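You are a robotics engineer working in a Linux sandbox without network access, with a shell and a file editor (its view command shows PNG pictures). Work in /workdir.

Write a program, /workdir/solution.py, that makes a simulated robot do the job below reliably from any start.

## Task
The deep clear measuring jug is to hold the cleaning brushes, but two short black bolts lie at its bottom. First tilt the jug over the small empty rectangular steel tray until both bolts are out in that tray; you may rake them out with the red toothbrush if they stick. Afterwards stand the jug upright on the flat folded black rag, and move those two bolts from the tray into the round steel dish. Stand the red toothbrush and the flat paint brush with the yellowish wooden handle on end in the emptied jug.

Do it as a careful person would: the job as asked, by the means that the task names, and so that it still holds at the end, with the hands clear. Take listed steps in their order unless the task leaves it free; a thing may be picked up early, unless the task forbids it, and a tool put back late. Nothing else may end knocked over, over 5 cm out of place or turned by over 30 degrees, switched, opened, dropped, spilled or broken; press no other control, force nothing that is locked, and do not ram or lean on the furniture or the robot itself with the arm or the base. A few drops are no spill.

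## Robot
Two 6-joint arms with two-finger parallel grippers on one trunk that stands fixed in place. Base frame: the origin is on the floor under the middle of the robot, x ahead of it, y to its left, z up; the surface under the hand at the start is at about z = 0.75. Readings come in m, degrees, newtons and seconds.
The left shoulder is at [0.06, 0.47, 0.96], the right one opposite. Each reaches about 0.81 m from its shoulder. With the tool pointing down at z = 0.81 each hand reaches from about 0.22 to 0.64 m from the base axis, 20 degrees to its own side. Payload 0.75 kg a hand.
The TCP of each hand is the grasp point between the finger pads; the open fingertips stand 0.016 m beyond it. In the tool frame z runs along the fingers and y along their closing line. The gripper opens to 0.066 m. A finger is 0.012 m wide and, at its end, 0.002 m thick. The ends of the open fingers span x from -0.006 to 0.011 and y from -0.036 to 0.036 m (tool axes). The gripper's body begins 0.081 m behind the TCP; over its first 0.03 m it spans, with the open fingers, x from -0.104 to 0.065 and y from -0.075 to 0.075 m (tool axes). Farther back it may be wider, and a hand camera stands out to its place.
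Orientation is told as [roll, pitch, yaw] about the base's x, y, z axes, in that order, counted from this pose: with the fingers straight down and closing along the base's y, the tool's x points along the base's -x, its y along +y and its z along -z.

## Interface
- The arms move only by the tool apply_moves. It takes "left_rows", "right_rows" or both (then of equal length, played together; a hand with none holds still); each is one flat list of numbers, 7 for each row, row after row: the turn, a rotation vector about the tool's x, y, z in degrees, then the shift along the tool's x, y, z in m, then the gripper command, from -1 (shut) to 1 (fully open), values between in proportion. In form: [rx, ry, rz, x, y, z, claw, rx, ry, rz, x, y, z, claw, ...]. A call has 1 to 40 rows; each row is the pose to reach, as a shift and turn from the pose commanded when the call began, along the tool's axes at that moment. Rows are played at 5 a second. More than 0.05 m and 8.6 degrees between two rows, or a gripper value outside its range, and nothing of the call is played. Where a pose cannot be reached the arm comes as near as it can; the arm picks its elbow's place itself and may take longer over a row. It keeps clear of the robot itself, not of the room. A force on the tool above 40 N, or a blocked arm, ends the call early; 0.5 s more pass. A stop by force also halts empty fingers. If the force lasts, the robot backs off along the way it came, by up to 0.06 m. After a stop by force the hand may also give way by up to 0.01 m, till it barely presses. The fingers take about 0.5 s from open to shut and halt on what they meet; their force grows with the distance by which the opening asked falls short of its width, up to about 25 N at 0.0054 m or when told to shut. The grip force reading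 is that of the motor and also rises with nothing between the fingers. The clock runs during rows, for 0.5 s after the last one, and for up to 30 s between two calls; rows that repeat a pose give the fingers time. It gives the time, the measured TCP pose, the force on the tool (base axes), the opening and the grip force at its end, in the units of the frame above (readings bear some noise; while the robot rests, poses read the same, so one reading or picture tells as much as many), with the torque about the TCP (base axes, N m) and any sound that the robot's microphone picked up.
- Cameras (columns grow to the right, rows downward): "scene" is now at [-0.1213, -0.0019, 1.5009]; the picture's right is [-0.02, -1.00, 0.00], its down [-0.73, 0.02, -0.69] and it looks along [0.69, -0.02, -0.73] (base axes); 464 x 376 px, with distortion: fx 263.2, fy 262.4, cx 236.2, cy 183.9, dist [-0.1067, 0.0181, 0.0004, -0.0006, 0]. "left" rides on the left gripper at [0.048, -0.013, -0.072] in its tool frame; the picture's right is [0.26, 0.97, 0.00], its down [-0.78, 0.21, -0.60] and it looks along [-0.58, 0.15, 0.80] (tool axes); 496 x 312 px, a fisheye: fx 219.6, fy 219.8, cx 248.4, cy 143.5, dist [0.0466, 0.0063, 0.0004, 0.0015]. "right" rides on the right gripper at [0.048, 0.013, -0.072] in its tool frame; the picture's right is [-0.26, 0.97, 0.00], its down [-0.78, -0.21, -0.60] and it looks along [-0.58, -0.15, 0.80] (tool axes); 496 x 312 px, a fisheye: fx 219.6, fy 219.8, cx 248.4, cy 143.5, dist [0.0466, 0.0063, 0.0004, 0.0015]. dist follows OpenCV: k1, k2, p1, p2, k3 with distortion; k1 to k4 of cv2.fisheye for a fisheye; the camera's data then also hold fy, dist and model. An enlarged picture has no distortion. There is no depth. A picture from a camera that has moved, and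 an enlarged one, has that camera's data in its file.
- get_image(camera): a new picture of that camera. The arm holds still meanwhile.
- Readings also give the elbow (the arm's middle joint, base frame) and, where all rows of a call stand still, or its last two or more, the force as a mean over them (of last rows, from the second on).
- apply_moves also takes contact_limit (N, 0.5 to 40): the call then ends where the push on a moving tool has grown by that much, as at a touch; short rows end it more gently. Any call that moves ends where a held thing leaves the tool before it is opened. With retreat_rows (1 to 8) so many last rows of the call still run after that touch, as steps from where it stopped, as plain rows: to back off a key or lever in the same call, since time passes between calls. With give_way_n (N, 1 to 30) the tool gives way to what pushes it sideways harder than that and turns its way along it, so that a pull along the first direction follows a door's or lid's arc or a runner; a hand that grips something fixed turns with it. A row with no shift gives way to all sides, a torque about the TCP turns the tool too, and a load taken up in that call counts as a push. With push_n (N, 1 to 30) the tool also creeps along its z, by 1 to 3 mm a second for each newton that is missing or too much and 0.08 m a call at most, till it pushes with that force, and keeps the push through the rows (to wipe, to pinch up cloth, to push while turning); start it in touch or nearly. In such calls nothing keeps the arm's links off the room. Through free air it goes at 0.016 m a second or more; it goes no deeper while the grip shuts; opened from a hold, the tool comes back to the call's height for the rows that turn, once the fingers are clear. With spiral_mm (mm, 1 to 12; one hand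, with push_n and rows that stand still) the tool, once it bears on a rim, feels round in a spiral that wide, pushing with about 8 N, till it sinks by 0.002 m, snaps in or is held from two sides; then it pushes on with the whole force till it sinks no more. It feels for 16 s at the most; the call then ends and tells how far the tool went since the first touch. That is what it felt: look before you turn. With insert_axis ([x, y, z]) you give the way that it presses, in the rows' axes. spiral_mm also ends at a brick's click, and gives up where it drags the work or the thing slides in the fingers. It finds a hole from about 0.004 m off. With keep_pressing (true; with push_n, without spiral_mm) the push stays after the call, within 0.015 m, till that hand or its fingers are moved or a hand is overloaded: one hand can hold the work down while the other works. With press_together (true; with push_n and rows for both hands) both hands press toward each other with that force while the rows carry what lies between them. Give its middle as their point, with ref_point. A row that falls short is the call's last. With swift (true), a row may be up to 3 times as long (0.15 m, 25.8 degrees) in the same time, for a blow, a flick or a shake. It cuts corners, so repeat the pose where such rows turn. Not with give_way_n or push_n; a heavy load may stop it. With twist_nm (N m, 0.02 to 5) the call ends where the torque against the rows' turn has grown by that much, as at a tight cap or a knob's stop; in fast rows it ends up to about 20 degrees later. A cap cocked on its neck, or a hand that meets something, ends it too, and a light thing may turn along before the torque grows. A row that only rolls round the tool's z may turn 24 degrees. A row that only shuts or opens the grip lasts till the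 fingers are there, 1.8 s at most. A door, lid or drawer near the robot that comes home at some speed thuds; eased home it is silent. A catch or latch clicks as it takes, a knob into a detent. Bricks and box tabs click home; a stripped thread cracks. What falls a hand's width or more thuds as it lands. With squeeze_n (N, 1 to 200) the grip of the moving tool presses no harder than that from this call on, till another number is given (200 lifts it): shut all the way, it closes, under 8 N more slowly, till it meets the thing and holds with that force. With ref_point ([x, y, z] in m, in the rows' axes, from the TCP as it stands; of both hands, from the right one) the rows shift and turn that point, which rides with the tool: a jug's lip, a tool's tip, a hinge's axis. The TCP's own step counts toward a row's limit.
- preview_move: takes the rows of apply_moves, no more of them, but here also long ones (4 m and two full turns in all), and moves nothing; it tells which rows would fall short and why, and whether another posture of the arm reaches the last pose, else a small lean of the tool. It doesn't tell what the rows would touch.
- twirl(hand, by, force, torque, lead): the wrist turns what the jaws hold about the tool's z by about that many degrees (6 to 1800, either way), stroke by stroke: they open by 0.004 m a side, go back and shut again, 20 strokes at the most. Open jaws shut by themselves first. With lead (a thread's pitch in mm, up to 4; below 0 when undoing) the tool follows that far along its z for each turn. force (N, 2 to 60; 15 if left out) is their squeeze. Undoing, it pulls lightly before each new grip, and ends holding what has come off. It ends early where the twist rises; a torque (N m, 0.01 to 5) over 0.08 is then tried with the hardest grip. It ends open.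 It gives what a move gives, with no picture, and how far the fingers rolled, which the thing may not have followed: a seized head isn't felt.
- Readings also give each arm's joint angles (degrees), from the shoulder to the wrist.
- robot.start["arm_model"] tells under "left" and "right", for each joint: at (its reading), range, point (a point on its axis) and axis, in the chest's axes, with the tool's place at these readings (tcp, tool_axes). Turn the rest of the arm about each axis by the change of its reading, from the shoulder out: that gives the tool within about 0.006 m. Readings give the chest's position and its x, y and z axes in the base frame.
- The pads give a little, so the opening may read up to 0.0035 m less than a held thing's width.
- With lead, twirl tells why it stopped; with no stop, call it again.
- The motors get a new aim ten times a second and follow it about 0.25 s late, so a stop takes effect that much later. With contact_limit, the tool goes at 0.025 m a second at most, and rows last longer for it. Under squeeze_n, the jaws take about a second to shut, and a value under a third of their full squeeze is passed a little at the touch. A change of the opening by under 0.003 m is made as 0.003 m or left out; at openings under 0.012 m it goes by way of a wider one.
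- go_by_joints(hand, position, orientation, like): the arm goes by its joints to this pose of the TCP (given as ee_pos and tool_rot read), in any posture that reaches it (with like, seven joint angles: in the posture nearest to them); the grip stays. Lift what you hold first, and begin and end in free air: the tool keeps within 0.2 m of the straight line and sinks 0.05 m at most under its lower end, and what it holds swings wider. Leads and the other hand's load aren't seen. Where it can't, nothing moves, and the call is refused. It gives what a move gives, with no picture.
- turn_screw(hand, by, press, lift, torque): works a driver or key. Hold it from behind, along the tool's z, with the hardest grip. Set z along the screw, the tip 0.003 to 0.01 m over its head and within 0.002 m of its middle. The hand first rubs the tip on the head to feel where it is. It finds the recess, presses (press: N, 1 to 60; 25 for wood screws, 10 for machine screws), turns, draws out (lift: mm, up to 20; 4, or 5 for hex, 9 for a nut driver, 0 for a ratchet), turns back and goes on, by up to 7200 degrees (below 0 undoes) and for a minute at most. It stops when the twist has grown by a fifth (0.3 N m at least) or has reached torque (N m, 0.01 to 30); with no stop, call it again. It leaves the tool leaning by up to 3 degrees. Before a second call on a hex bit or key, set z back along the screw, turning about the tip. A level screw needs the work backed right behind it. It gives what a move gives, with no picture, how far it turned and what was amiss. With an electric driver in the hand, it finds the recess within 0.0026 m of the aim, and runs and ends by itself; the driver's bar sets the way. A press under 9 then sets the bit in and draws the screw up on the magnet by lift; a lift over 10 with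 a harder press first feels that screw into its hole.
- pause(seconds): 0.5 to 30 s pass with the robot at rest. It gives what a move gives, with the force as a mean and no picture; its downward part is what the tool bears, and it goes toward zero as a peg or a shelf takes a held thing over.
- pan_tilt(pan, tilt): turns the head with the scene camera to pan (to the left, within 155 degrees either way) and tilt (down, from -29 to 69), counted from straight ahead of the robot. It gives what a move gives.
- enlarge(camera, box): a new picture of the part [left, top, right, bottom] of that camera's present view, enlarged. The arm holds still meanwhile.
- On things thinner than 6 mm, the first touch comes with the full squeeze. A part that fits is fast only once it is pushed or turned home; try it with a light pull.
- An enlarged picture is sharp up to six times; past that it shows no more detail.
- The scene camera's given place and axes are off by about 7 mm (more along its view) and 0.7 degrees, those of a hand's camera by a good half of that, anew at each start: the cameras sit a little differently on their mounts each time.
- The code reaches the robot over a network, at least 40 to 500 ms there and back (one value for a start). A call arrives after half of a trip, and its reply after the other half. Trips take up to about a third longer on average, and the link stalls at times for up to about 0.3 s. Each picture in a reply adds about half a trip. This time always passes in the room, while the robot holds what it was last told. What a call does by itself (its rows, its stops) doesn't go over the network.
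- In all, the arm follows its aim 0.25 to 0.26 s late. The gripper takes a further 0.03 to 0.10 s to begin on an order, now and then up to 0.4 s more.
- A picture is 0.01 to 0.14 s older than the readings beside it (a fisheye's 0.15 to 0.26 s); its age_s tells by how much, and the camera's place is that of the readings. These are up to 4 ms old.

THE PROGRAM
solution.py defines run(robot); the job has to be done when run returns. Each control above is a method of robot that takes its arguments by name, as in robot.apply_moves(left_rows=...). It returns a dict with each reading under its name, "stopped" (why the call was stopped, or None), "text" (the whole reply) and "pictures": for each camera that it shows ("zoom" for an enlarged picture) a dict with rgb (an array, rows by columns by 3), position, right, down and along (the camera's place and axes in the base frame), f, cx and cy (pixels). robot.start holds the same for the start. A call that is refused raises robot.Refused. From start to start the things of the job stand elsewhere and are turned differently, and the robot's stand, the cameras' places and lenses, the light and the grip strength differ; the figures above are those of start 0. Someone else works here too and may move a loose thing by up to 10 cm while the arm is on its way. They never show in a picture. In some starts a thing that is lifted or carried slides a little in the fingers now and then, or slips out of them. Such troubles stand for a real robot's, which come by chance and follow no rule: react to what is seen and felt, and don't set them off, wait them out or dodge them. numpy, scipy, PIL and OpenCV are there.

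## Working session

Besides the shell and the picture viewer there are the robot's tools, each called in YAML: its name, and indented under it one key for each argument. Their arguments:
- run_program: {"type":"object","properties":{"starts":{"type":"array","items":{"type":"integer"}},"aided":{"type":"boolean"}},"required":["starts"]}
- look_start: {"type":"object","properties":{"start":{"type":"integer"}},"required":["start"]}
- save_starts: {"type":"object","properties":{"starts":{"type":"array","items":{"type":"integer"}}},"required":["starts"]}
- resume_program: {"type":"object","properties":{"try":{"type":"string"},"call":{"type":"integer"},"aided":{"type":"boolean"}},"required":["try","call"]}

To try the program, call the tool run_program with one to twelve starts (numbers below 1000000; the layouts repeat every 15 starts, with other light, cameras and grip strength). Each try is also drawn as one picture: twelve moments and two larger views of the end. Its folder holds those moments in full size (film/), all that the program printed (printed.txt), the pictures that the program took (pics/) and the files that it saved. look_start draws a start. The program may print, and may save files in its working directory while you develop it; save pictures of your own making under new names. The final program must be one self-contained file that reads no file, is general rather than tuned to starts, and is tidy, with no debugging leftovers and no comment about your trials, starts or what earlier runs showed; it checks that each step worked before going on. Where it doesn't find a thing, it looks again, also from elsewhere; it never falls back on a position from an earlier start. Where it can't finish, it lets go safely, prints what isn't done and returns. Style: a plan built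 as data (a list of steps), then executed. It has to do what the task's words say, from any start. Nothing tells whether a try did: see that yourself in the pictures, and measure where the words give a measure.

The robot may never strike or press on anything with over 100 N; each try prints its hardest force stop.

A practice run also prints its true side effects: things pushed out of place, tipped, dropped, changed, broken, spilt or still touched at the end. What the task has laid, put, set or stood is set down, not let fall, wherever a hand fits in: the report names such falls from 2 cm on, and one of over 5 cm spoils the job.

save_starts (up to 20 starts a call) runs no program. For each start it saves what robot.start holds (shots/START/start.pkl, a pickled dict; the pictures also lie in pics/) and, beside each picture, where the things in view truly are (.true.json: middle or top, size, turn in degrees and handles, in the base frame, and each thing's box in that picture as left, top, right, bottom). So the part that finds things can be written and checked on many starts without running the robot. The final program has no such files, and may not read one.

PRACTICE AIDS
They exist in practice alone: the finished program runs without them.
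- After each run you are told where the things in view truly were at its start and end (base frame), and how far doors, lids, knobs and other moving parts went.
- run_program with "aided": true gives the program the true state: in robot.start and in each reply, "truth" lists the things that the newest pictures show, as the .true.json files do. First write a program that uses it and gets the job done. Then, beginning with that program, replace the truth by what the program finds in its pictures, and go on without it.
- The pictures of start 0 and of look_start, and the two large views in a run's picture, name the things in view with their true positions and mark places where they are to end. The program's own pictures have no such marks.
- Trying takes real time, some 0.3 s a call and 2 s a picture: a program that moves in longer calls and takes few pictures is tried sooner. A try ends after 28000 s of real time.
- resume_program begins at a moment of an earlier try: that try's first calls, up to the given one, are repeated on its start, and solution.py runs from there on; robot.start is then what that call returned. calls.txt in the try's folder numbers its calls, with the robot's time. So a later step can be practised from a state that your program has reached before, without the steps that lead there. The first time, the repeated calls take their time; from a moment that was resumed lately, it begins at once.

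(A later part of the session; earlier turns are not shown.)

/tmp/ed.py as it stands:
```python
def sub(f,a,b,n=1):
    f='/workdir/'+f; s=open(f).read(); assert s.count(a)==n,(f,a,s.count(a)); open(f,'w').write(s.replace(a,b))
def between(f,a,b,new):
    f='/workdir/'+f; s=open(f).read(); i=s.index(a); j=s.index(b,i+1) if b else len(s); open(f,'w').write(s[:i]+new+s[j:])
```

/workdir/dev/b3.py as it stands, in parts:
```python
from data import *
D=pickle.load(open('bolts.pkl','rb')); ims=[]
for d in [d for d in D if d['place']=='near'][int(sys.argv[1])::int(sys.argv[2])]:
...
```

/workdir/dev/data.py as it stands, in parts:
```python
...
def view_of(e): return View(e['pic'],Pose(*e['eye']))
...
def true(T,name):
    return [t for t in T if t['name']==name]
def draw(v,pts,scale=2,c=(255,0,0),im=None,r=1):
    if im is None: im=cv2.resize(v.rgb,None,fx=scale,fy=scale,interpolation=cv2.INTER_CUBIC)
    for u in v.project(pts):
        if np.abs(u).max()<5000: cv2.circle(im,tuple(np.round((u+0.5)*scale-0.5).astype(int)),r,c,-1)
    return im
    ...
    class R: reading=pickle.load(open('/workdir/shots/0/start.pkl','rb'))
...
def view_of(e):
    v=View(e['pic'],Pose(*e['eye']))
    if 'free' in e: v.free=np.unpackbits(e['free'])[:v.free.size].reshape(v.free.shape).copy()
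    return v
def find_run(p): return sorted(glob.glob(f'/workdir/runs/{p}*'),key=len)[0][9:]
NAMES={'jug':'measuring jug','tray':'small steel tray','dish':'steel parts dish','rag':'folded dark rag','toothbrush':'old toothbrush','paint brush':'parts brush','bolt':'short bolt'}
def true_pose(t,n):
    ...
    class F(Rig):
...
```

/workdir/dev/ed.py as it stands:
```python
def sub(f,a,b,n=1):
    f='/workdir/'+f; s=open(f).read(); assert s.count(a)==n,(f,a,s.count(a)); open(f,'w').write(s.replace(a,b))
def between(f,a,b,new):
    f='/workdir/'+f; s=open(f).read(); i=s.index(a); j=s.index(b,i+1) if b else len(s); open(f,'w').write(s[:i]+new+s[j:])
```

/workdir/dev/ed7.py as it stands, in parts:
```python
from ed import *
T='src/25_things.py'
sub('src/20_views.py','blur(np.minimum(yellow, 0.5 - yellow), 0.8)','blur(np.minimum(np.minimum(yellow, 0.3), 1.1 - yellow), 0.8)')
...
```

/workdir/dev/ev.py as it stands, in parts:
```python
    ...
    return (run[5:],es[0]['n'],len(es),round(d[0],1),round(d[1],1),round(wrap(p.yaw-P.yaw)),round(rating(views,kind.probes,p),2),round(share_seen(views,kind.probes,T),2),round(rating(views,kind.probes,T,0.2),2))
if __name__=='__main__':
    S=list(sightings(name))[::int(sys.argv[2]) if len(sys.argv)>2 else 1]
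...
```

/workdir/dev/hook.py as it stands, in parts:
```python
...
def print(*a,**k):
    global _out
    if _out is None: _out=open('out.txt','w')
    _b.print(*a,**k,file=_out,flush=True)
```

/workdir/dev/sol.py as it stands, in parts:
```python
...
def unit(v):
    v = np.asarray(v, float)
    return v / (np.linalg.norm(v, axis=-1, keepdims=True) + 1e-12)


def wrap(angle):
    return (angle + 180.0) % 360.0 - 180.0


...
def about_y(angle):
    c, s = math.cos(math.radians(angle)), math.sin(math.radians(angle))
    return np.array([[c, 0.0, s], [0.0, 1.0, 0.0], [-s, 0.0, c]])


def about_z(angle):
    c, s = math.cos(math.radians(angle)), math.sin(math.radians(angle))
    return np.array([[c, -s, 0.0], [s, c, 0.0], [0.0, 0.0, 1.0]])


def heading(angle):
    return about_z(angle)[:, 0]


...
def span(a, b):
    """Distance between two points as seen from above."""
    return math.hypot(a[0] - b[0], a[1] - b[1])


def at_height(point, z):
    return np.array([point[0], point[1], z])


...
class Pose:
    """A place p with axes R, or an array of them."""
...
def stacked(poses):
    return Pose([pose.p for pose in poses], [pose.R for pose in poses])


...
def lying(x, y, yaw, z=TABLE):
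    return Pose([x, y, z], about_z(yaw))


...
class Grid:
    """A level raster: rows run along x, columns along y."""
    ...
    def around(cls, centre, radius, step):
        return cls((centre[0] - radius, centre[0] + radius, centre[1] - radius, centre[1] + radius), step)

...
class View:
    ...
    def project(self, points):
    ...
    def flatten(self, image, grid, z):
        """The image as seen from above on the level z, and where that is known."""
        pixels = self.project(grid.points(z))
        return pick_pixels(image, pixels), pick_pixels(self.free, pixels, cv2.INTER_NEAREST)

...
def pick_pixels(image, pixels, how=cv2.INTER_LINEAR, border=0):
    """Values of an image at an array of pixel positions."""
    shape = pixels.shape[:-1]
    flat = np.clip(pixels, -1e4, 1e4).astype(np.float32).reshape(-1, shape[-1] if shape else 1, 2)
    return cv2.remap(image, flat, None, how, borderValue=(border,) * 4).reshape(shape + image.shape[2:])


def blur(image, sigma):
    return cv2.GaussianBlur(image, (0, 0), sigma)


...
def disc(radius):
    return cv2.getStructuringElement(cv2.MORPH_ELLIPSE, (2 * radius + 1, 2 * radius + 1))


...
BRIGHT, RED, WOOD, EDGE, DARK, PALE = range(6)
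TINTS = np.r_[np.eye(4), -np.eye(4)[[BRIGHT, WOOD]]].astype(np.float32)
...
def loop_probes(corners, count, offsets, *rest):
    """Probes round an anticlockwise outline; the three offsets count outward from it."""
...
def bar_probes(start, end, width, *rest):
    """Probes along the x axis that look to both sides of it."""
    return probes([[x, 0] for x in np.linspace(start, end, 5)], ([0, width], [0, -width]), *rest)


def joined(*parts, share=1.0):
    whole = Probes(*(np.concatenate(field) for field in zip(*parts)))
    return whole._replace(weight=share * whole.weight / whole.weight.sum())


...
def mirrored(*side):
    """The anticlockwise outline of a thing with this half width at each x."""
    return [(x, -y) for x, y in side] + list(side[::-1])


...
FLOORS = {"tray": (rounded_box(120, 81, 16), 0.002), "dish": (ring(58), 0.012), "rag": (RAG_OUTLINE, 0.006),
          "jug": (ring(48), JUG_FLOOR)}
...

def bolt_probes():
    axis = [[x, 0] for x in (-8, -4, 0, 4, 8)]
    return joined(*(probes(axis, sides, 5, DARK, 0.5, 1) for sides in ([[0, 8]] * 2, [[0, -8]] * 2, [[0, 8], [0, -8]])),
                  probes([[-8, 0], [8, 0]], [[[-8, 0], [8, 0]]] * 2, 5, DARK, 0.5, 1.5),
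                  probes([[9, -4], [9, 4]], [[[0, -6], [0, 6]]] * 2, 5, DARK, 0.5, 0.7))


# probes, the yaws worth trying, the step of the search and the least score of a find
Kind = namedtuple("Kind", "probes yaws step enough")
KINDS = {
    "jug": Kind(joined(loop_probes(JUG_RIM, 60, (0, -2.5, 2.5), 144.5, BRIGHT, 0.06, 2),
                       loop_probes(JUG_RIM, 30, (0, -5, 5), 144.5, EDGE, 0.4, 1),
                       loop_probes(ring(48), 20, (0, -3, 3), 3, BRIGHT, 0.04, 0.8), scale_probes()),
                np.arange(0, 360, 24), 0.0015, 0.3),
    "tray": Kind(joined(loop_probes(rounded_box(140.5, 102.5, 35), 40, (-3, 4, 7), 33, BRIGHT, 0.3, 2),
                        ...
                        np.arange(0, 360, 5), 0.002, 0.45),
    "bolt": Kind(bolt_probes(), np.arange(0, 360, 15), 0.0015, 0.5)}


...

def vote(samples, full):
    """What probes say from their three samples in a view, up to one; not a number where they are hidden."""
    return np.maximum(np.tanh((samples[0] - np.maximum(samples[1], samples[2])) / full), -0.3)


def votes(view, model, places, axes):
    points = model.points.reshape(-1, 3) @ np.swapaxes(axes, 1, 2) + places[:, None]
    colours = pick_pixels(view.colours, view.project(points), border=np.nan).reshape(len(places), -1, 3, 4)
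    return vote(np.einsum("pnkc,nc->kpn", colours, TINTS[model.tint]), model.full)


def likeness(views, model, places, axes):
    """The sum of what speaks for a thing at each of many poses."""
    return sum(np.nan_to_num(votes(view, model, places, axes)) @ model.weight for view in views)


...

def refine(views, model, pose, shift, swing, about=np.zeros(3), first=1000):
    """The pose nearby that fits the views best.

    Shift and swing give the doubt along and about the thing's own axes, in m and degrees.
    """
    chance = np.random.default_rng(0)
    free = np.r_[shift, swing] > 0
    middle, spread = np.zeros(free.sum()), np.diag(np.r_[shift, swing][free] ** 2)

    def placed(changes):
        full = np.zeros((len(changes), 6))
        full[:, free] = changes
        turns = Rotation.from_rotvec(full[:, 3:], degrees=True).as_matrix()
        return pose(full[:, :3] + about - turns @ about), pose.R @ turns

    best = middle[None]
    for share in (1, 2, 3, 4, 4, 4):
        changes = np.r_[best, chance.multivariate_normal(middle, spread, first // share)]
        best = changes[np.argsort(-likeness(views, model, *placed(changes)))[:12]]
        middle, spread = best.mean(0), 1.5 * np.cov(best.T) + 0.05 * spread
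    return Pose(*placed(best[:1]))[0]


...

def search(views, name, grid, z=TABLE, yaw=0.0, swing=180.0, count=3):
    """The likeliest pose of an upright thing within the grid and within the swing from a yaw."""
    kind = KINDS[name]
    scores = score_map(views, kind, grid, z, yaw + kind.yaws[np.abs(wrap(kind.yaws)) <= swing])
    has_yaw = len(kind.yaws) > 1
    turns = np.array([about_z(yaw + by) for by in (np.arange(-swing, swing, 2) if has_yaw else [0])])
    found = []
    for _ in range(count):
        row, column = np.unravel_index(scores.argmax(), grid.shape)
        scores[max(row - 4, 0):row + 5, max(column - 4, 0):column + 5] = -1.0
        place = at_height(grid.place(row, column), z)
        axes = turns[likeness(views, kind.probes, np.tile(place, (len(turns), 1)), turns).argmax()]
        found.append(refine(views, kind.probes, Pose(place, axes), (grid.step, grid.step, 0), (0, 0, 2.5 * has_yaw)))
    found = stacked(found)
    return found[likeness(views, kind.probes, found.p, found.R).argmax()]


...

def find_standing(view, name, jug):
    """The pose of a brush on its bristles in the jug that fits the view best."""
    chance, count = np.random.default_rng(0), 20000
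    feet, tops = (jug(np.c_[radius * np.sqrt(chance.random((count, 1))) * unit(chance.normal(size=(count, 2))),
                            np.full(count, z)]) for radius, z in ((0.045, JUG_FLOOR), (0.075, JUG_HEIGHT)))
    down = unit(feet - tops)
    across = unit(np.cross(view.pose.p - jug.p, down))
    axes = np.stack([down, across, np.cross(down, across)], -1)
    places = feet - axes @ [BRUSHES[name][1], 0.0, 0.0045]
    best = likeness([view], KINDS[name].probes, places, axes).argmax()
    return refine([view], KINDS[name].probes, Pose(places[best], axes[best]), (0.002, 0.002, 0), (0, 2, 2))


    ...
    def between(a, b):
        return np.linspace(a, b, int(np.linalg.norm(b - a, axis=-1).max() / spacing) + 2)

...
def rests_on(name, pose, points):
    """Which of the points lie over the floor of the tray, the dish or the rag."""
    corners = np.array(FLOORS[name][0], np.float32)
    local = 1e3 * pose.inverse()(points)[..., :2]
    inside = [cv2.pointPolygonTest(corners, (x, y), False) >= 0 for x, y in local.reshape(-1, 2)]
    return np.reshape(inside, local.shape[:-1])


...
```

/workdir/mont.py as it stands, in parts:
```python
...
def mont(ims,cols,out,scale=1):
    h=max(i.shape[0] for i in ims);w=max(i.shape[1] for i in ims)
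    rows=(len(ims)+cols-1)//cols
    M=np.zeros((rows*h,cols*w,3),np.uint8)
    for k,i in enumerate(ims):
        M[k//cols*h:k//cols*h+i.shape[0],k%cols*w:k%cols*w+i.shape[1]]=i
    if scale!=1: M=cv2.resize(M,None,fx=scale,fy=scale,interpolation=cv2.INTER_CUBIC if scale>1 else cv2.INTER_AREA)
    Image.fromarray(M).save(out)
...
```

View /workdir/v/a.png

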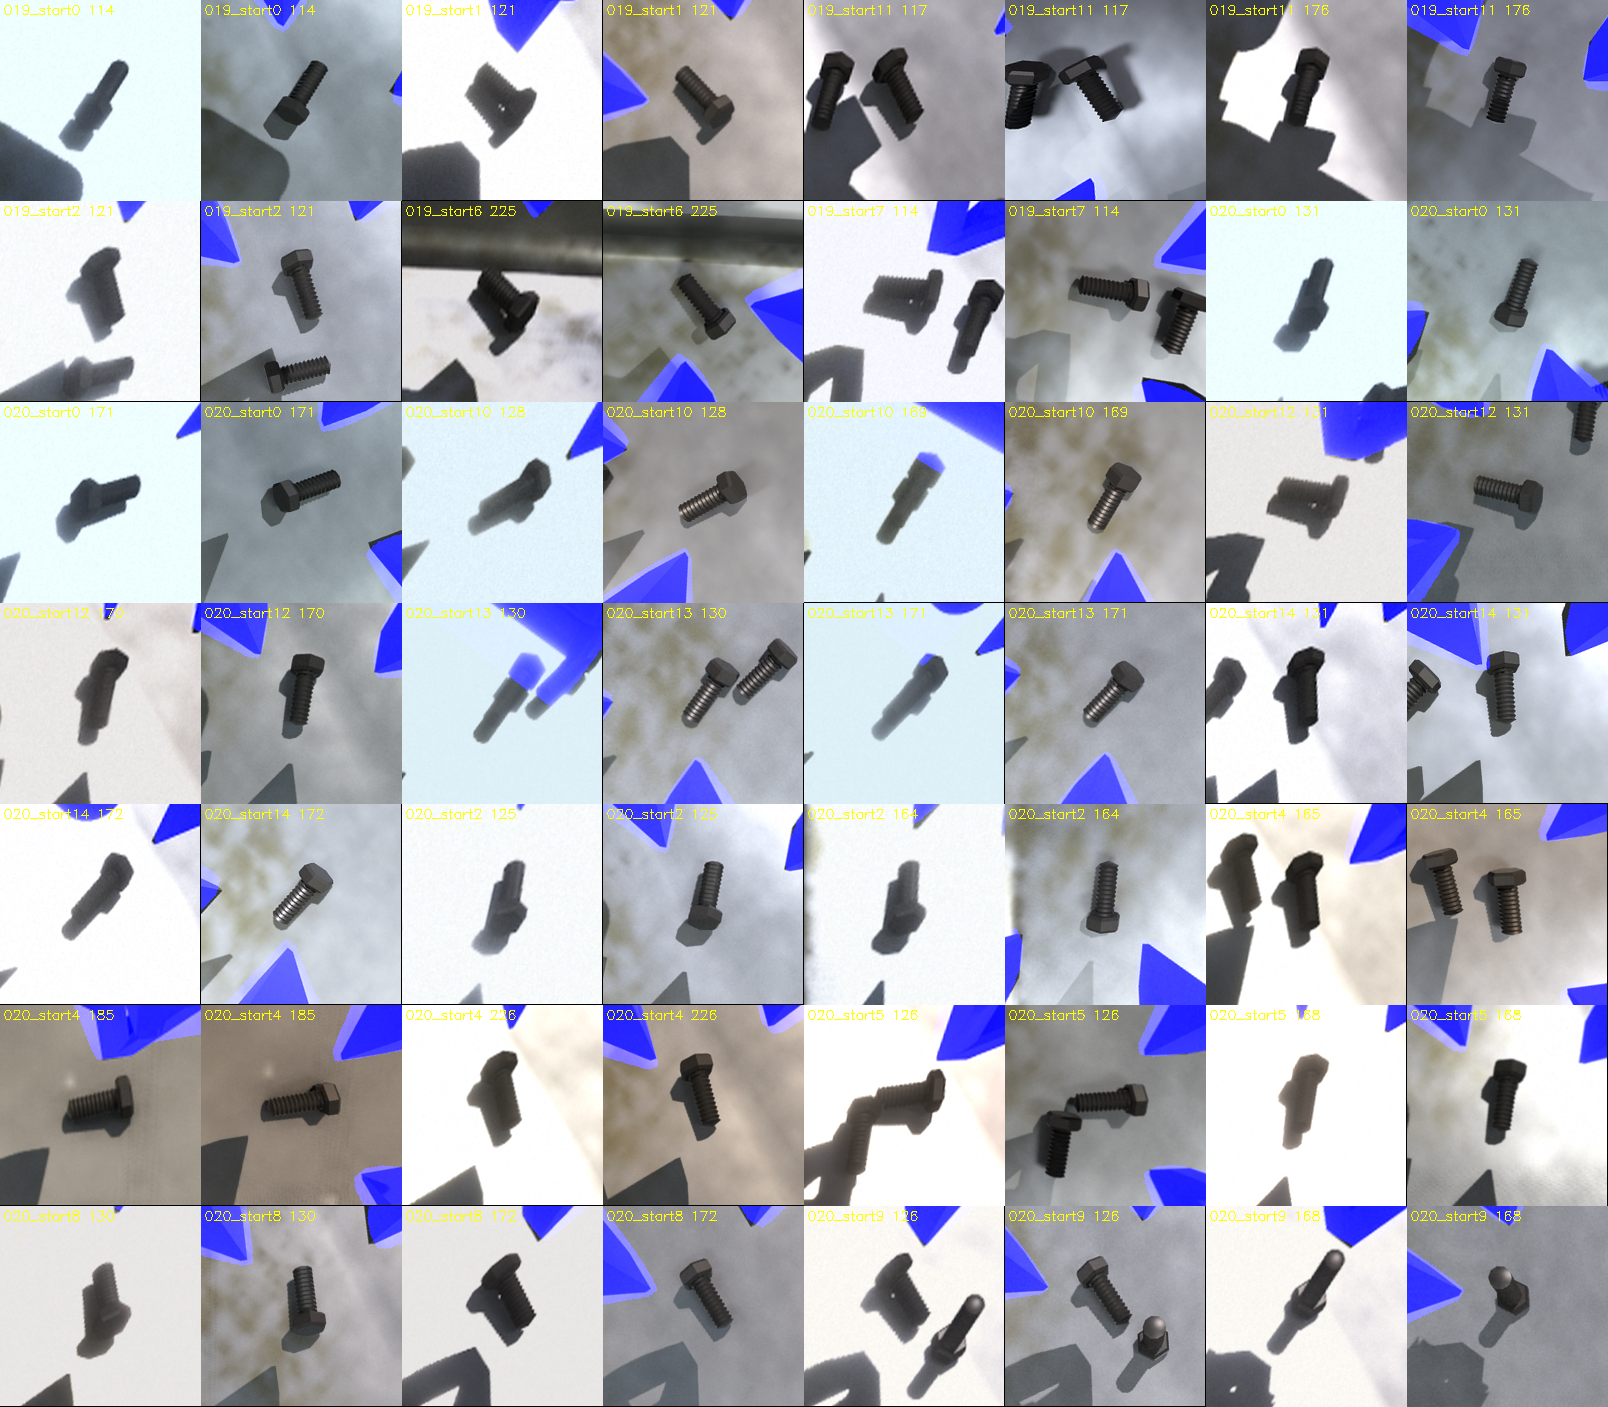

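```bash
cd /workdir/dev && export OMP_NUM_THREADS=1 OPENBLAS_NUM_THREADS=1 && cat > ed8.py <<'E'
from ed import *
f='src/25_things.py'
between(f,'def bolt_probes():','# probes, the yaws worth','''def bolt_probes(angle):
    """Probes on a bolt whose axis makes this angle with the line of sight, in the plane across that line."""
    cosine, sine = heading(angle)[:2]
    ys = np.array([0, 2, 3.5, 3.6, 5, 5.8])
    shank, head = (cosine * np.sqrt(np.maximum(radius ** 2 - ys ** 2, 0)) for radius in (3.5, 5.8))
    tip = np.minimum(6.5 * sine - head, np.where(ys <= 3.5, -11.5 * sine - shank, np.inf))
    outline = mirrored(*zip(tip, ys), *zip((11.5 * sine + head)[::-1], ys[::-1]))
    return joined(loop_probes(outline, 40, (-1.2, 1.2, 2.0), 0, DARK, 0.4, 4),
                  bar_probes(-9 * sine, 4 * sine, 8, 0, DARK, 0.6, 1), bar_probes(-9 * sine, 2 * sine, 8, 0, EDGE, 0.7, 1))


BOLT_ASPECTS = np.array([bolt_probes(angle).points for angle in range(91)])
BOLT_PROBES, BOLT_ENOUGH = bolt_probes(90), 0.45
# a bolt's middle and axis as it lies on its side and as it stands on its head
BOLT_STANCES = (lying(0, 0, 0, 0.006), Pose([0, 0, 0.0115], about_y(90)))


''')
sub(f,''',
    "bolt": Kind(bolt_probes(), np.arange(0, 360, 15), 0.0015, 0.5)}''','}')
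between(f,'def votes(','def likeness(','''def votes(view, model, places, axes):
    points = model.points.reshape(-1, 3 * len(model.tint), 3) @ np.swapaxes(axes, 1, 2) + places[:, None]
    colours = pick_pixels(view.colours, view.project(points), border=np.nan).reshape(len(places), -1, 3, 4)
    return vote(np.einsum("pnkc,nc->kpn", colours, TINTS[model.tint]), model.full)


''')
sub(f,'''def refine(views, model, pose, shift, swing, about=np.zeros(3), first=1000):
    """The pose nearby that fits the views best.
''','''def refine(score, pose, shift, swing, about=np.zeros(3), first=1000):
    """The pose nearby with the best score, a function of places and axes.
''')
sub(f,'np.argsort(-likeness(views, model, *placed(changes)))','np.argsort(-score(*placed(changes)))')
between(f,'    found = []\n    for _ in range(count):','def find_standing','''    score, found = functools.partial(likeness, views, kind.probes), []
    for row, column in peaks(scores, count, 4):
        place = at_height(grid.place(row, column), z)
        axes = turns[score(np.tile(place, (len(turns), 1)), turns).argmax()]
        found.append(refine(score, Pose(place, axes), (grid.step, grid.step, 0), (0, 0, 2.5 * has_yaw)))
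    found = stacked(found)
    return found[score(found.p, found.R).argmax()]


def bolt_likeness(view, stance, places, axes):
    """How well the view shows a bolt in this stance at each of many poses, up to one."""
    bolts = Pose(places, axes) @ stance
    sight, axis = unit(bolts.p - view.pose.p), bolts.R[..., 0]
    across = unit(np.cross(sight, axis))
    angles = np.round(np.degrees(np.arccos(np.minimum(np.abs((sight * axis).sum(1)), 1)))).astype(int)
    model = BOLT_PROBES._replace(points=BOLT_ASPECTS[angles])
    return likeness([view], model, bolts.p, np.stack([np.cross(across, sight), across, sight], -1))


def dark_spots(view, grid, z):
    """How much darker than their surroundings patches of a bolt's width are; zero where that is unknown."""
    grey, known = view.flatten(view.log_grey, grid, z)
    grey = blur(np.where(known > 0, grey, np.float32(0)), 0.0007 / grid.step)
    return blur(known * cv2.morphologyEx(grey, cv2.MORPH_BLACKHAT, disc(round(0.009 / grid.step))), 0.002 / grid.step)


def bolts_apart(a, b):
    axis = np.linspace([-0.008, 0, 0], [0.009, 0, 0], 9)
    return np.linalg.norm(a(axis)[:, None] - b(axis), axis=-1).min() > 0.0055


def find_bolts(view, grid, z, allowed=True, count=8):
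    """The bolts seen on the level z, the clearest first: each with its score, its pose and whether it stands on its head."""
    spots = dark_spots(view, grid, z + 0.006) * allowed
    shifts = np.array(list(itertools.product(np.arange(-0.009, 0.01, 0.002), np.arange(-0.009, 0.01, 0.002), [0])))
    found = []
    for row, column in peaks(spots, count, round(0.009 / grid.step)):
        if spots[row, column] < 0.12:
            break
        for upright, stance in enumerate(BOLT_STANCES):
            score = functools.partial(bolt_likeness, view, stance)
            turns = np.array([about_z(yaw) for yaw in range(0, 360, 360 if upright else 15)])
            tries = Pose(np.repeat(shifts + at_height(grid.place(row, column), z), len(turns), 0), np.tile(turns, (len(shifts), 1, 1)))
            pose = refine(score, tries[score(tries.p, tries.R).argmax()], (0.001, 0.001, 0), (0, 0, 0 if upright else 8), first=200)
            found.append(Sighting(score(pose.p[None], pose.R[None])[0] - 0.1 * upright, pose, upright))
    bolts = []
    for one in sorted(found, key=lambda one: -one.score):
        if one.score >= BOLT_ENOUGH and all(bolts_apart(*(b.pose @ BOLT_STANCES[b.upright] for b in (one, other))) for other in bolts):
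            bolts.append(one)
    return bolts


''')
sub(f,'''def search(views''','''def peaks(scores, count, apart):
    """Row and column of the highest scores that lie more than so many cells apart."""
    scores = scores.copy()
    for _ in range(count):
        row, column = np.unravel_index(scores.argmax(), scores.shape)
        scores[max(row - apart, 0):row + apart + 1, max(column - apart, 0):column + apart + 1] = -1.0
        yield row, column


def search(views''')
sub(f,'''def vote(samples''','''Sighting = namedtuple("Sighting", "score pose upright")


def vote(samples''')
between(f,'    best = likeness([view], KINDS[name].probes, places, axes).argmax()',None,'''    score = functools.partial(likeness, [view], KINDS[name].probes)
    return refine(score, Pose(places, axes)[score(places, axes).argmax()], (0.002, 0.002, 0), (0, 2, 2))


''')
E
python3 ed8.py && cat ../src/*.py > sol.py && cat > b4.py <<'E'
from data import *
import sol,time
from multiprocessing import Pool
D=pickle.load(open('bolts.pkl','rb'))
sol.BOLT_ENOUGH=0.1
def setup(d,e):
    v=view_of(e); T=true(e['truth'] or [],'short bolt'); th=e.get('things')
    if d['place']=='near':
        b=Pose(*th['bolt']); return v,T,Grid.around(b.p,0.03,0.001),b.p[2],True
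    P=Pose(*th[d['place']]); g=Grid.around(P.p,0.15 if d['place']=='tray' else 0.07,0.001)
    return v,T,g,P.p[2]+FLOORS[d['place']][1],rests_on(d['place'],P,g.points(0))
def one(k):
    d=D[k]; out=[]
    for e in d['es'][1:]:
        v,T,g,z,al=setup(d,e); t0=time.time(); F=find_bolts(v,g,z,al); dt=time.time()-t0
        C=[(np.array(t['centre'])+d['off'],t) for t in T]
        C=[(c,t) for c,t in C if g.xs[0]+0.012<c[0]<g.xs[-1]-0.012 and g.ys[0]+0.012<c[1]<g.ys[-1]-0.012 or d['place']=='near' and span(c,g.place(30,30))<0.05]
        used=set()
        for c,t in C:
            m=[(span(c,f.pose.p),i) for i,f in enumerate(F) if span(c,f.pose.p)<0.011]
            main=d['place']!='near' or span(c,g.place(30,30))<0.012
            if m:
                i=min(m)[1]; f=F[i]; used.add(i)
                if main: out.append(('T',d['place'],k,e['n'],f.score,*((f.pose.p-c)[:2]*1e3),wrap(f.pose.yaw-t['yaw']-180),f.upright,t['centre'][2],dt))
            elif main: out.append(('T',d['place'],k,e['n'],0,0,0,0,0,t['centre'][2],dt))
        fs=[f.score for i,f in enumerate(F) if i not in used]
        out.append(('F',d['place'],k,e['n'],max(fs,default=0)))
    return out
if __name__=='__main__':
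    with Pool(2) as pool: R=sum(pool.map(one,range(len(D)),1),[])
    for place in('tray','dish','near'):
        T=[r for r in R if r[:2]==('T',place)]; F=[r for r in R if r[:2]==('F',place)]
        A=np.array([r[4:] for r in T],float); print(place,len(T),'true pct 0,5,25,50',np.percentile(A[:,0],(0,5,25,50)),'false pct 50,90,100',np.percentile([r[4] for r in F],(50,90,100)),'time',A[:,-1].mean().round(2))
        print('   err 5,50,95',np.percentile(A[:,1:4],(5,50,95),0).T.round(1).tolist())
        for r in T:
            if r[4]<0.5 or math.hypot(r[5],r[6])>5 or abs(r[7])>12 or r[8]: print('   T',r[2],D[r[2]]['run'][5:],r[3],np.round(r[4:-1],2))
        for r in F:
            if r[4]>0.33: print('   F',r[2],D[r[2]]['run'][5:],r[3],round(r[4],2))
E
time python3 b4.py
```

```text
tray 90 true pct 0,5,25,50 [0.721 0.751 0.794 0.846] false pct 50,90,100 [0.45  0.622 0.699] time 0.61
   err 5,50,95 [[-0.5, 1.4, 3.8], [-2.9, -0.4, 2.6], [-3.0, -0.3, 3.2]]
   T 134 020_start3 85 [ 0.87  5.2  -3.13 -1.03  0.    0.76]
   T 171 020_start9 80 [  0.75   0.47  -0.75 -43.     1.     0.76]
   T 173 020_start9 123 [  0.75   1.1    0.1  -43.     1.     0.76]
   T 178 020_start9 165 [  0.74   0.9    0.15 -54.     1.     0.76]
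   F 0 019_start0 77 0.68
   F 1 019_start0 111 0.65
   F 3 019_start0 138 0.43
   F 5 019_start0 148 0.43
   F 7 019_start0 175 0.43
   F 9 019_start1 82 0.65
   F 10 019_start1 118 0.44
   F 12 019_start1 144 0.42
   F 14 019_start1 154 0.64
   F 16 019_start1 183 0.62
   F 18 019_start11 83 0.45
   F 19 019_start11 114 0.45
   F 22 019_start11 162 0.45
   F 24 019_start11 173 0.56
   F 27 019_start11 216 0.54
   F 29 019_start11 365 0.45
   F 31 019_start2 82 0.45
   F 32 019_start2 118 0.62
   F 34 019_start2 146 0.43
   F 36 019_start2 156 0.46
   F 38 019_start2 186 0.45
   F 40 019_start6 80 0.61
   F 41 019_start6 221 0.5
   F 43 019_start6 249 0.53
   F 45 019_start6 259 0.5
   F 47 019_start6 290 0.52
   F 49 019_start6 397 0.5
   F 51 019_start7 80 0.43
   F 52 019_start7 111 0.6
   F 54 019_start7 137 0.43
   F 56 019_start7 147 0.42
   F 58 019_start7 175 0.44
   F 60 019_start7 242 0.63
   F 62 020_start0 82 0.43
   F 64 020_start0 128 0.62
   F 69 020_start0 168 0.42
   F 74 020_start1 82 0.7
   F 75 020_start10 83 0.45
   F 77 020_start10 125 0.45
   F 82 020_start10 166 0.44
   F 87 020_start12 85 0.51
   F 89 020_start12 128 0.45
   F 94 020_start12 167 0.44
   F 99 020_start13 84 0.45
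   F 101 020_start13 127 0.44
   F 106 020_start13 168 0.44
   F 111 020_start14 82 0.48
   F 113 020_start14 128 0.56
   F 118 020_start14 169 0.46
   F 123 020_start2 80 0.47
   F 125 020_start2 122 0.45
   F 130 020_start2 161 0.44
   F 134 020_start3 85 0.42
   F 135 020_start4 83 0.45
   F 137 020_start4 162 0.58
   F 144 020_start4 223 0.49
   F 148 020_start5 82 0.43
   F 150 020_start5 122 0.52
   F 155 020_start5 165 0.44
   F 160 020_start8 86 0.45
   F 162 020_start8 127 0.44
   F 167 020_start8 169 0.44
   F 171 020_start9 80 0.43
   F 173 020_start9 123 0.5
   F 178 020_start9 165 0.51
dish 88 true pct 0,5,25,50 [0.232 0.496 0.656 0.712] false pct 50,90,100 [0.517 0.555 0.59 ] time 0.61
   err 5,50,95 [[-0.9, 2.2, 5.7], [-2.8, -0.2, 3.0], [-173.0, -1.7, 176.9]]
   T 4 019_start0 143 [ 0.8   5.72 -1.63  1.64  0.    0.77]
   T 8 019_start0 180 [   0.64    2.04   -2.24 -179.14    0.      0.77]
   T 13 019_start1 149 [  0.58   0.77   1.24 171.54   0.     0.77]
   T 17 019_start1 188 [   0.5     6.99    3.86 -166.38    0.      0.77]
   T 17 019_start1 188 [  0.23  -1.4   -2.84 163.     1.     0.77]
   T 23 019_start11 168 [  0.56   0.79   1.05 177.96   0.     0.77]
   T 28 019_start11 222 [   0.56    0.25    0.69 -179.34    0.      0.77]
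   T 28 019_start11 222 [   0.59    0.68    2.35 -172.62    0.      0.77]
   T 30 019_start11 371 [  0.56   0.62   0.97 178.45   0.     0.77]
   T 30 019_start11 371 [   0.61    0.82    2.23 -173.23    0.      0.77]
   T 39 019_start2 191 [ 0.75  4.86 -2.65 -4.48  0.    0.77]
   T 67 020_start0 156 [ 0.65  6.47 -2.   -1.82  0.    0.77]
   T 68 020_start0 161 [ 0.67  7.42 -1.94 -1.16  0.    0.77]
   T 72 020_start0 199 [ 0.67  5.19 -2.54 -0.62  0.    0.77]
   T 72 020_start0 199 [   0.7     3.11   -1.29 -179.5     0.      0.77]
   T 73 020_start0 264 [ 0.65  6.85 -1.73 -0.83  0.    0.77]
   T 73 020_start0 264 [   0.69    5.13   -0.94 -176.36    0.      0.77]
   T 97 020_start12 195 [  0.6   -0.87  -0.9  177.96   0.     0.77]
   T 98 020_start12 307 [  0.64   5.64   3.39 174.55   0.     0.77]
   T 98 020_start12 307 [  0.6   -0.96  -0.61 179.3    0.     0.77]
   T 129 020_start2 154 [  0.59  -0.88  -1.05 175.56   0.     0.77]
   T 133 020_start2 191 [  0.6   -0.59  -1.12 177.55   0.     0.77]
   T 133 020_start2 191 [  0.72   0.48  -2.29 -13.21   0.     0.77]
   T 159 020_start5 383 [ 0.64  4.49  3.54 -3.2   0.    0.77]
   T 176 020_start9 153 [ 0.48  0.57 -4.06 -4.12  0.    0.77]
   T 177 020_start9 158 [ 0.48  3.99 -1.71  2.99  0.    0.77]
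   T 181 020_start9 195 [   0.5     5.01   -0.16 -166.3     0.      0.77]
   T 182 020_start9 260 [   0.49    4.95   -0.72 -165.98    0.      0.77]
   F 4 019_start0 143 0.45
   F 8 019_start0 180 0.45
   F 13 019_start1 149 0.49
   F 17 019_start1 188 0.36
   F 23 019_start11 168 0.37
   F 28 019_start11 222 0.36
   F 30 019_start11 371 0.36
   F 35 019_start2 151 0.55
   F 39 019_start2 191 0.52
   F 44 019_start6 254 0.53
   F 48 019_start6 295 0.51
   F 50 019_start6 402 0.52
   F 55 019_start7 142 0.36
   F 63 020_start0 121 0.46
   F 63 020_start0 123 0.52
   F 67 020_start0 156 0.46
   F 68 020_start0 161 0.36
   F 68 020_start0 163 0.52
   F 72 020_start0 199 0.45
   F 73 020_start0 264 0.36
   F 76 020_start10 118 0.47
   F 76 020_start10 120 0.53
   F 80 020_start10 154 0.48
   F 81 020_start10 159 0.45
   F 81 020_start10 161 0.54
   F 85 020_start10 193 0.44
   F 86 020_start10 295 0.47
   F 88 020_start12 121 0.37
   F 88 020_start12 123 0.52
   F 92 020_start12 155 0.4
   F 93 020_start12 160 0.36
   F 93 020_start12 162 0.55
   F 97 020_start12 195 0.4
   F 98 020_start12 307 0.42
   F 100 020_start13 120 0.52
   F 100 020_start13 122 0.54
   F 104 020_start13 156 0.53
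   F 105 020_start13 161 0.5
   F 105 020_start13 163 0.52
   F 109 020_start13 194 0.5
   F 110 020_start13 294 0.52
   F 112 020_start14 121 0.52
   F 112 020_start14 123 0.59
   F 116 020_start14 157 0.51
   F 117 020_start14 162 0.52
   F 117 020_start14 164 0.59
   F 121 020_start14 198 0.51
   F 122 020_start14 269 0.52
   F 124 020_start2 115 0.54
   F 124 020_start2 117 0.54
   F 128 020_start2 149 0.53
   F 129 020_start2 154 0.54
   F 129 020_start2 156 0.56
   F 133 020_start2 191 0.52
   F 136 020_start4 155 0.54
   F 136 020_start4 157 0.56
   F 142 020_start4 211 0.55
   F 143 020_start4 216 0.53
   F 143 020_start4 218 0.56
   F 147 020_start4 252 0.55
   F 149 020_start5 115 0.55
   F 149 020_start5 117 0.57
   F 153 020_start5 153 0.56
   F 154 020_start5 158 0.55
   F 154 020_start5 160 0.57
   F 158 020_start5 194 0.54
   F 159 020_start5 383 0.55
   F 161 020_start8 120 0.58
   F 161 020_start8 122 0.54
   F 165 020_start8 157 0.47
   F 166 020_start8 162 0.5
   F 166 020_start8 164 0.52
   F 170 020_start8 200 0.47
   F 172 020_start9 116 0.44
   F 172 020_start9 118 0.49
   F 176 020_start9 153 0.45
   F 177 020_start9 158 0.53
   F 177 020_start9 160 0.52
near 56 true pct 0,5,25,50 [0.727 0.788 0.865 0.9  ] false pct 50,90,100 [0.345 0.466 0.519] time 0.62
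   err 5,50,95 [[-1.1, 1.3, 3.3], [-3.1, -0.7, 1.9], [-5.2, -0.8, 4.2]]
   T 179 020_start9 169 [  0.78   2.46  -0.15 -54.     1.     0.76]
   T 180 020_start9 172 [  0.79   2.68  -0.08 -54.     1.     0.76]
   F 2 019_start0 115 0.38
   F 6 019_start0 152 0.52
   F 20 019_start11 118 0.35
   F 21 019_start11 138 0.5
   F 42 019_start6 226 0.43
   F 46 019_start6 263 0.49
   F 57 019_start7 151 0.42
   F 71 020_start0 175 0.37
   F 79 020_start10 132 0.34
   F 83 020_start10 170 0.45
   F 84 020_start10 173 0.46
   F 95 020_start12 171 0.4
   F 96 020_start12 174 0.4
   F 103 020_start13 134 0.41
   F 107 020_start13 172 0.42
   F 108 020_start13 175 0.43
   F 114 020_start14 132 0.36
   F 115 020_start14 135 0.45
   F 119 020_start14 173 0.41
   F 120 020_start14 176 0.45
   F 126 020_start2 126 0.38
   F 127 020_start2 129 0.35
   F 140 020_start4 186 0.36
   F 145 020_start4 227 0.35
   F 146 020_start4 230 0.35
   F 156 020_start5 169 0.45
   F 157 020_start5 172 0.48
   F 163 020_start8 131 0.34
   F 164 020_start8 134 0.33
   F 179 020_start9 169 0.48
   F 180 020_start9 172 0.51
real	1m11.609s
user	2m8.548s
sys	0m11.316s
```

```bash
cd /workdir/dev && export OMP_NUM_THREADS=1 OPENBLAS_NUM_THREADS=1 && cat > b5.py <<'E'
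from b4 import *
ims=[]
for a in sys.argv[1:]:
    k,j=map(int,a.split(':')); d=D[k]; e=d['es'][j]; v,T,g,z,al=setup(d,e); F=find_bolts(v,g,z,al)
    im=v.rgb.copy(); im[v.free==0,2]=160
    for f in F[:4]:
        b=f.pose@BOLT_STANCES[f.upright]; s=unit(b.p-v.pose.p); ac=unit(np.cross(s,b.R[:,0])); an=int(round(math.degrees(math.acos(abs(s@b.R[:,0])))))
        P=Pose(b.p,np.stack([np.cross(ac,s),ac,s],-1))(BOLT_ASPECTS[an][:40,2]); draw(v,P,1,(255,255,0),im,0)
        cv2.putText(im,f'{f.score:.2f}',tuple(v.project(b.p).astype(int)+[14,-10]),0,0.5,(0,255,0),1)
    cv2.putText(im,a,(3,14),0,0.55,(255,255,0),1); ims.append(im)
mont(ims,4,'/workdir/v/a.png',0.85)
E
python3 b5.py 0:1 74:1 40:1 60:1 17:1 176:1 112:2 161:1 149:1 181:1 28:1 6:1
```

```text
(no output)
```

View /workdir/v/a.png

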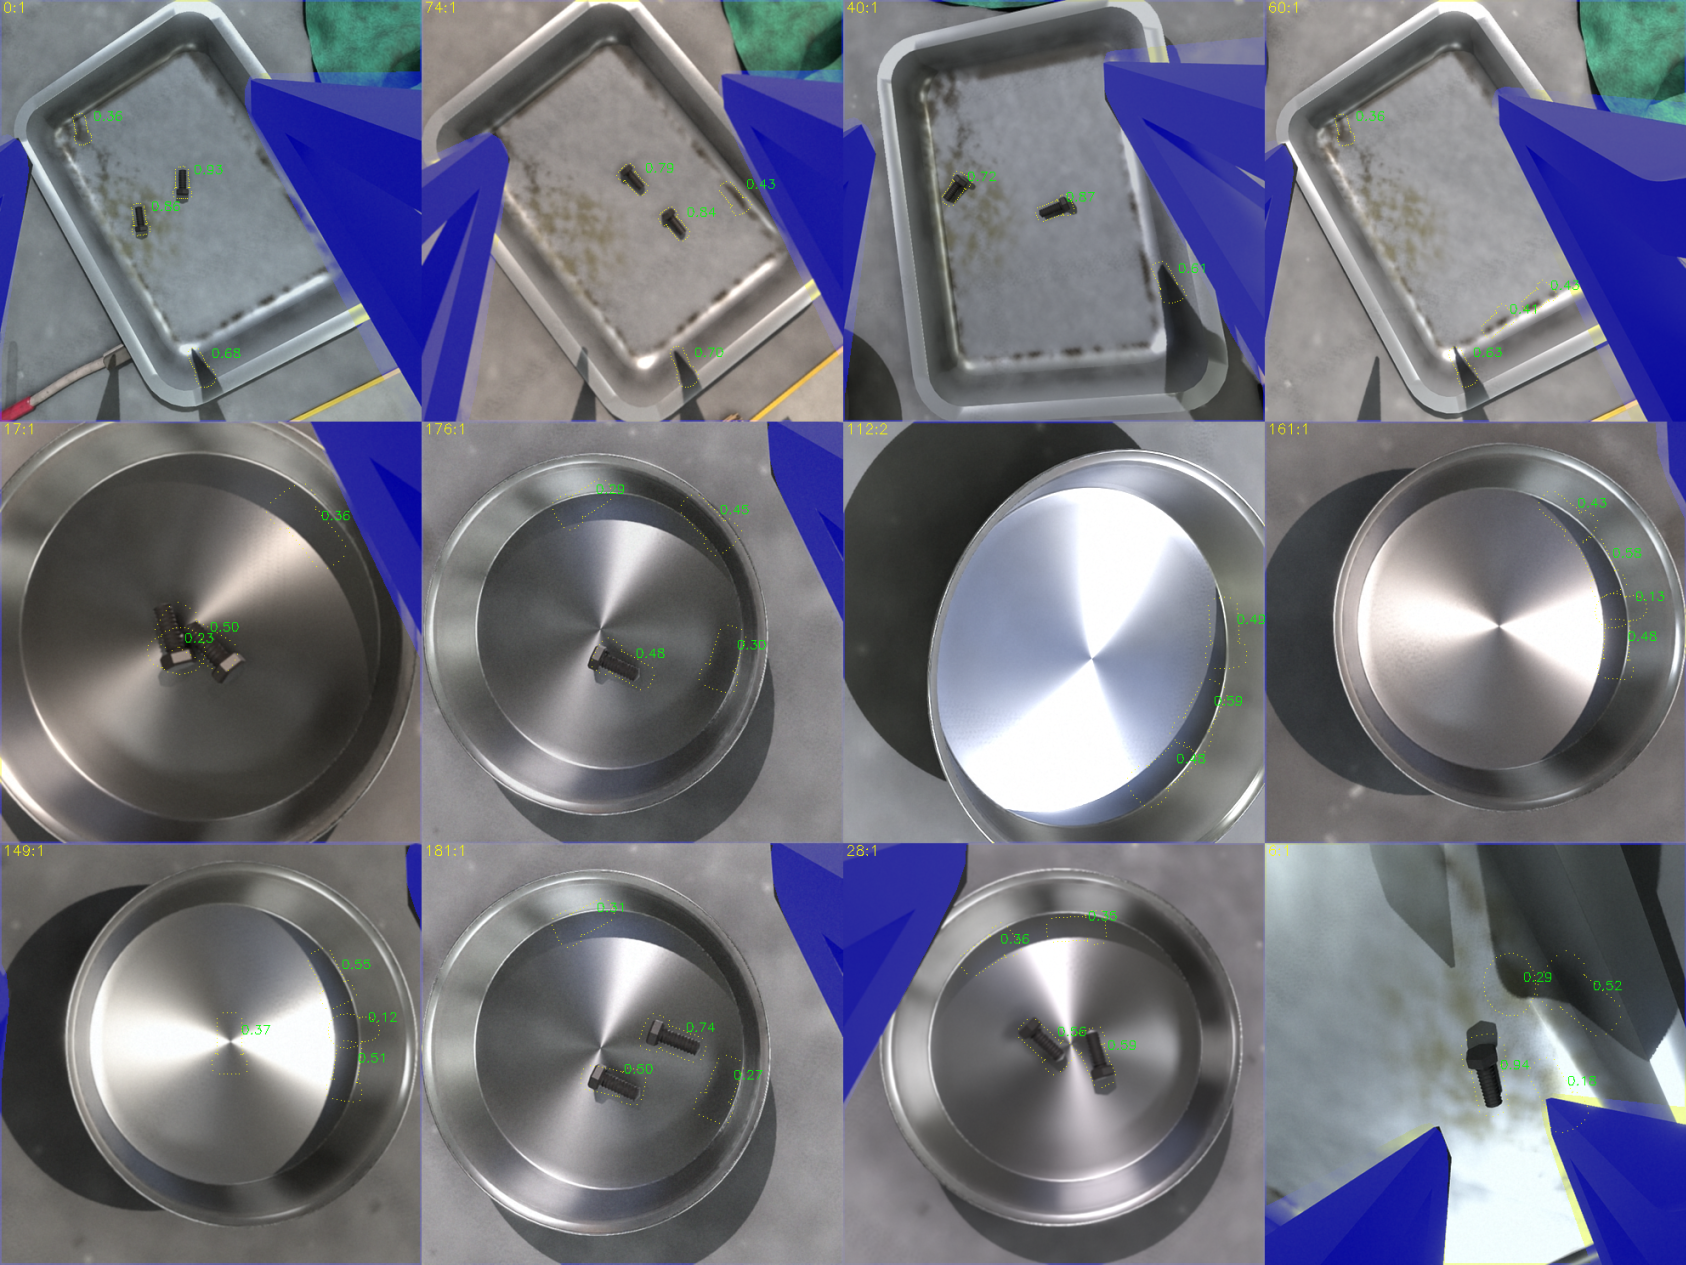

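```bash
cd /workdir/dev && export OMP_NUM_THREADS=1 OPENBLAS_NUM_THREADS=1 && cat > b6.py <<'E'
from b4 import *
def cands(k):
    d=D[k]; out=[]
    for j,e in enumerate(d['es'][1:],1):
        v,T,g,z,al=setup(d,e); F=find_bolts(v,g,z,al); C=[np.array(t['centre'])+d['off'] for t in T]
        for f in F:
            if f.score>0.3: out.append((k,j,d['place'],min([span(c,f.pose.p) for c in C],default=1)<0.009,f.score,f.pose.p,f.pose.R,f.upright))
    return out
if __name__=='__main__':
    with Pool(2) as pool: R=sum(pool.map(cands,range(len(D)),1),[])
    pickle.dump(R,open('cands.pkl','wb'))
E
python3 b6.py; cat > b7.py <<'E'
from b4 import *
R=pickle.load(open('cands.pkl','rb')); rows=[]; cache={}
for k,j,place,ok,s,p,Rm,upr in R:
    if (k,j) not in cache: cache={(k,j):view_of(D[k]['es'][j])}
    v=cache[k,j]; b=Pose(p,Rm)@BOLT_STANCES[upr]; si=unit(b.p-v.pose.p); ac=unit(np.cross(si,b.R[:,0])); an=int(round(math.degrees(math.acos(abs(si@b.R[:,0])))))
    ax=np.stack([np.cross(ac,si),ac,si],-1); m=BOLT_PROBES._replace(points=BOLT_ASPECTS[an]); V=np.nan_to_num(votes(v,m,b.p[None],ax[None])[0])
    u=BOLT_ASPECTS[an][:40,0,0]; lo,hi=u<u.min()+0.003,u>u.max()-0.003
    xs=np.arange(-0.010,0.005,0.00025); P=b.p+xs[None,:,None]*b.R[:,0]+np.array([-0.002,-0.001,0,0.001,0.002])[:,None,None]*ac
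    G=pick_pixels(v.log_grey,v.project(P)); G=G-blur(G,0.01+0)*0-cv2.GaussianBlur(G,(15,1),3)
    pit=np.array([1.2,1.3,1.4,1.5,1.6,1.7,1.8,1.9,2.0])*1e-3
    amp=np.abs((G[:,None]*np.exp(2j*np.pi*xs/pit[:,None])).mean(-1)).mean(0)*2
    res=np.linalg.norm(b.p-v.pose.p)/v.focal[0]*1e3
    rows.append((place,ok,k,j,upr,s,V[:40].mean(),V[40:45].mean(),V[45:].mean(),V[:40][lo].mean(),V[:40][hi].mean(),G.std(),amp.max(),pit[amp.argmax()]*1e3,res))
print('score outline dark edge tip top std amp pitch res')
for place in('tray','dish','near'):
    for ok in(True,False):
        A=np.array([r[5:] for r in rows if r[:2]==(place,ok) and not r[4]]); print(place,ok,len(A))
        for q in ((0,5,50) if ok else (50,95,100)): print('  ',q,np.percentile(A,q,0))
E
python3 b7.py
```

```text
score outline dark edge tip top std amp pitch res
tray True 87
   0 [0.721 0.688 0.466 0.297 0.319 0.506 0.016 0.006 1.5   0.554]
   5 [0.762 0.721 0.659 0.461 0.551 0.647 0.02  0.008 1.5   0.577]
   50 [0.849 0.85  0.897 0.8   0.822 0.882 0.057 0.047 1.5   0.693]
tray False 221
   50 [0.416 0.373 0.495 0.471 0.398 0.261 0.015 0.004 1.9   0.739]
   95 [0.58  0.591 0.802 0.784 0.577 0.41  0.025 0.009 2.    0.809]
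   100 [0.699 0.749 0.882 0.947 0.752 0.546 0.035 0.013 2.    0.842]
dish True 87
   0 [0.481 0.431 0.472 0.215 0.087 0.173 0.022 0.014 1.4   0.288]
   5 [0.516 0.476 0.529 0.289 0.242 0.342 0.034 0.021 1.5   0.293]
   50 [0.714 0.677 0.786 0.753 0.772 0.728 0.072 0.053 1.5   0.375]
dish False 175
   50 [0.468 0.419 0.519 0.55  0.335 0.301 0.012 0.006 1.8   0.391]
   95 [0.554 0.563 0.824 0.923 0.451 0.449 0.045 0.015 2.    0.41 ]
   100 [0.59  0.589 0.872 0.999 0.531 0.493 0.076 0.031 2.    0.417]
near True 69
   0 [ 0.548  0.394  0.553  0.181  0.535 -0.01   0.042  0.018  1.4    0.247]
   5 [0.727 0.698 0.692 0.615 0.635 0.568 0.055 0.046 1.4   0.257]
   50 [0.898 0.912 0.899 0.953 0.931 0.905 0.114 0.114 1.5   0.292]
near False 35
   50 [0.395 0.402 0.438 0.351 0.333 0.217 0.023 0.009 2.    0.298]
   95 [0.502 0.519 0.675 0.927 0.555 0.694 0.105 0.066 2.    0.366]
   100 [0.519 0.549 0.696 0.975 0.825 0.814 0.159 0.118 2.    0.368]
```

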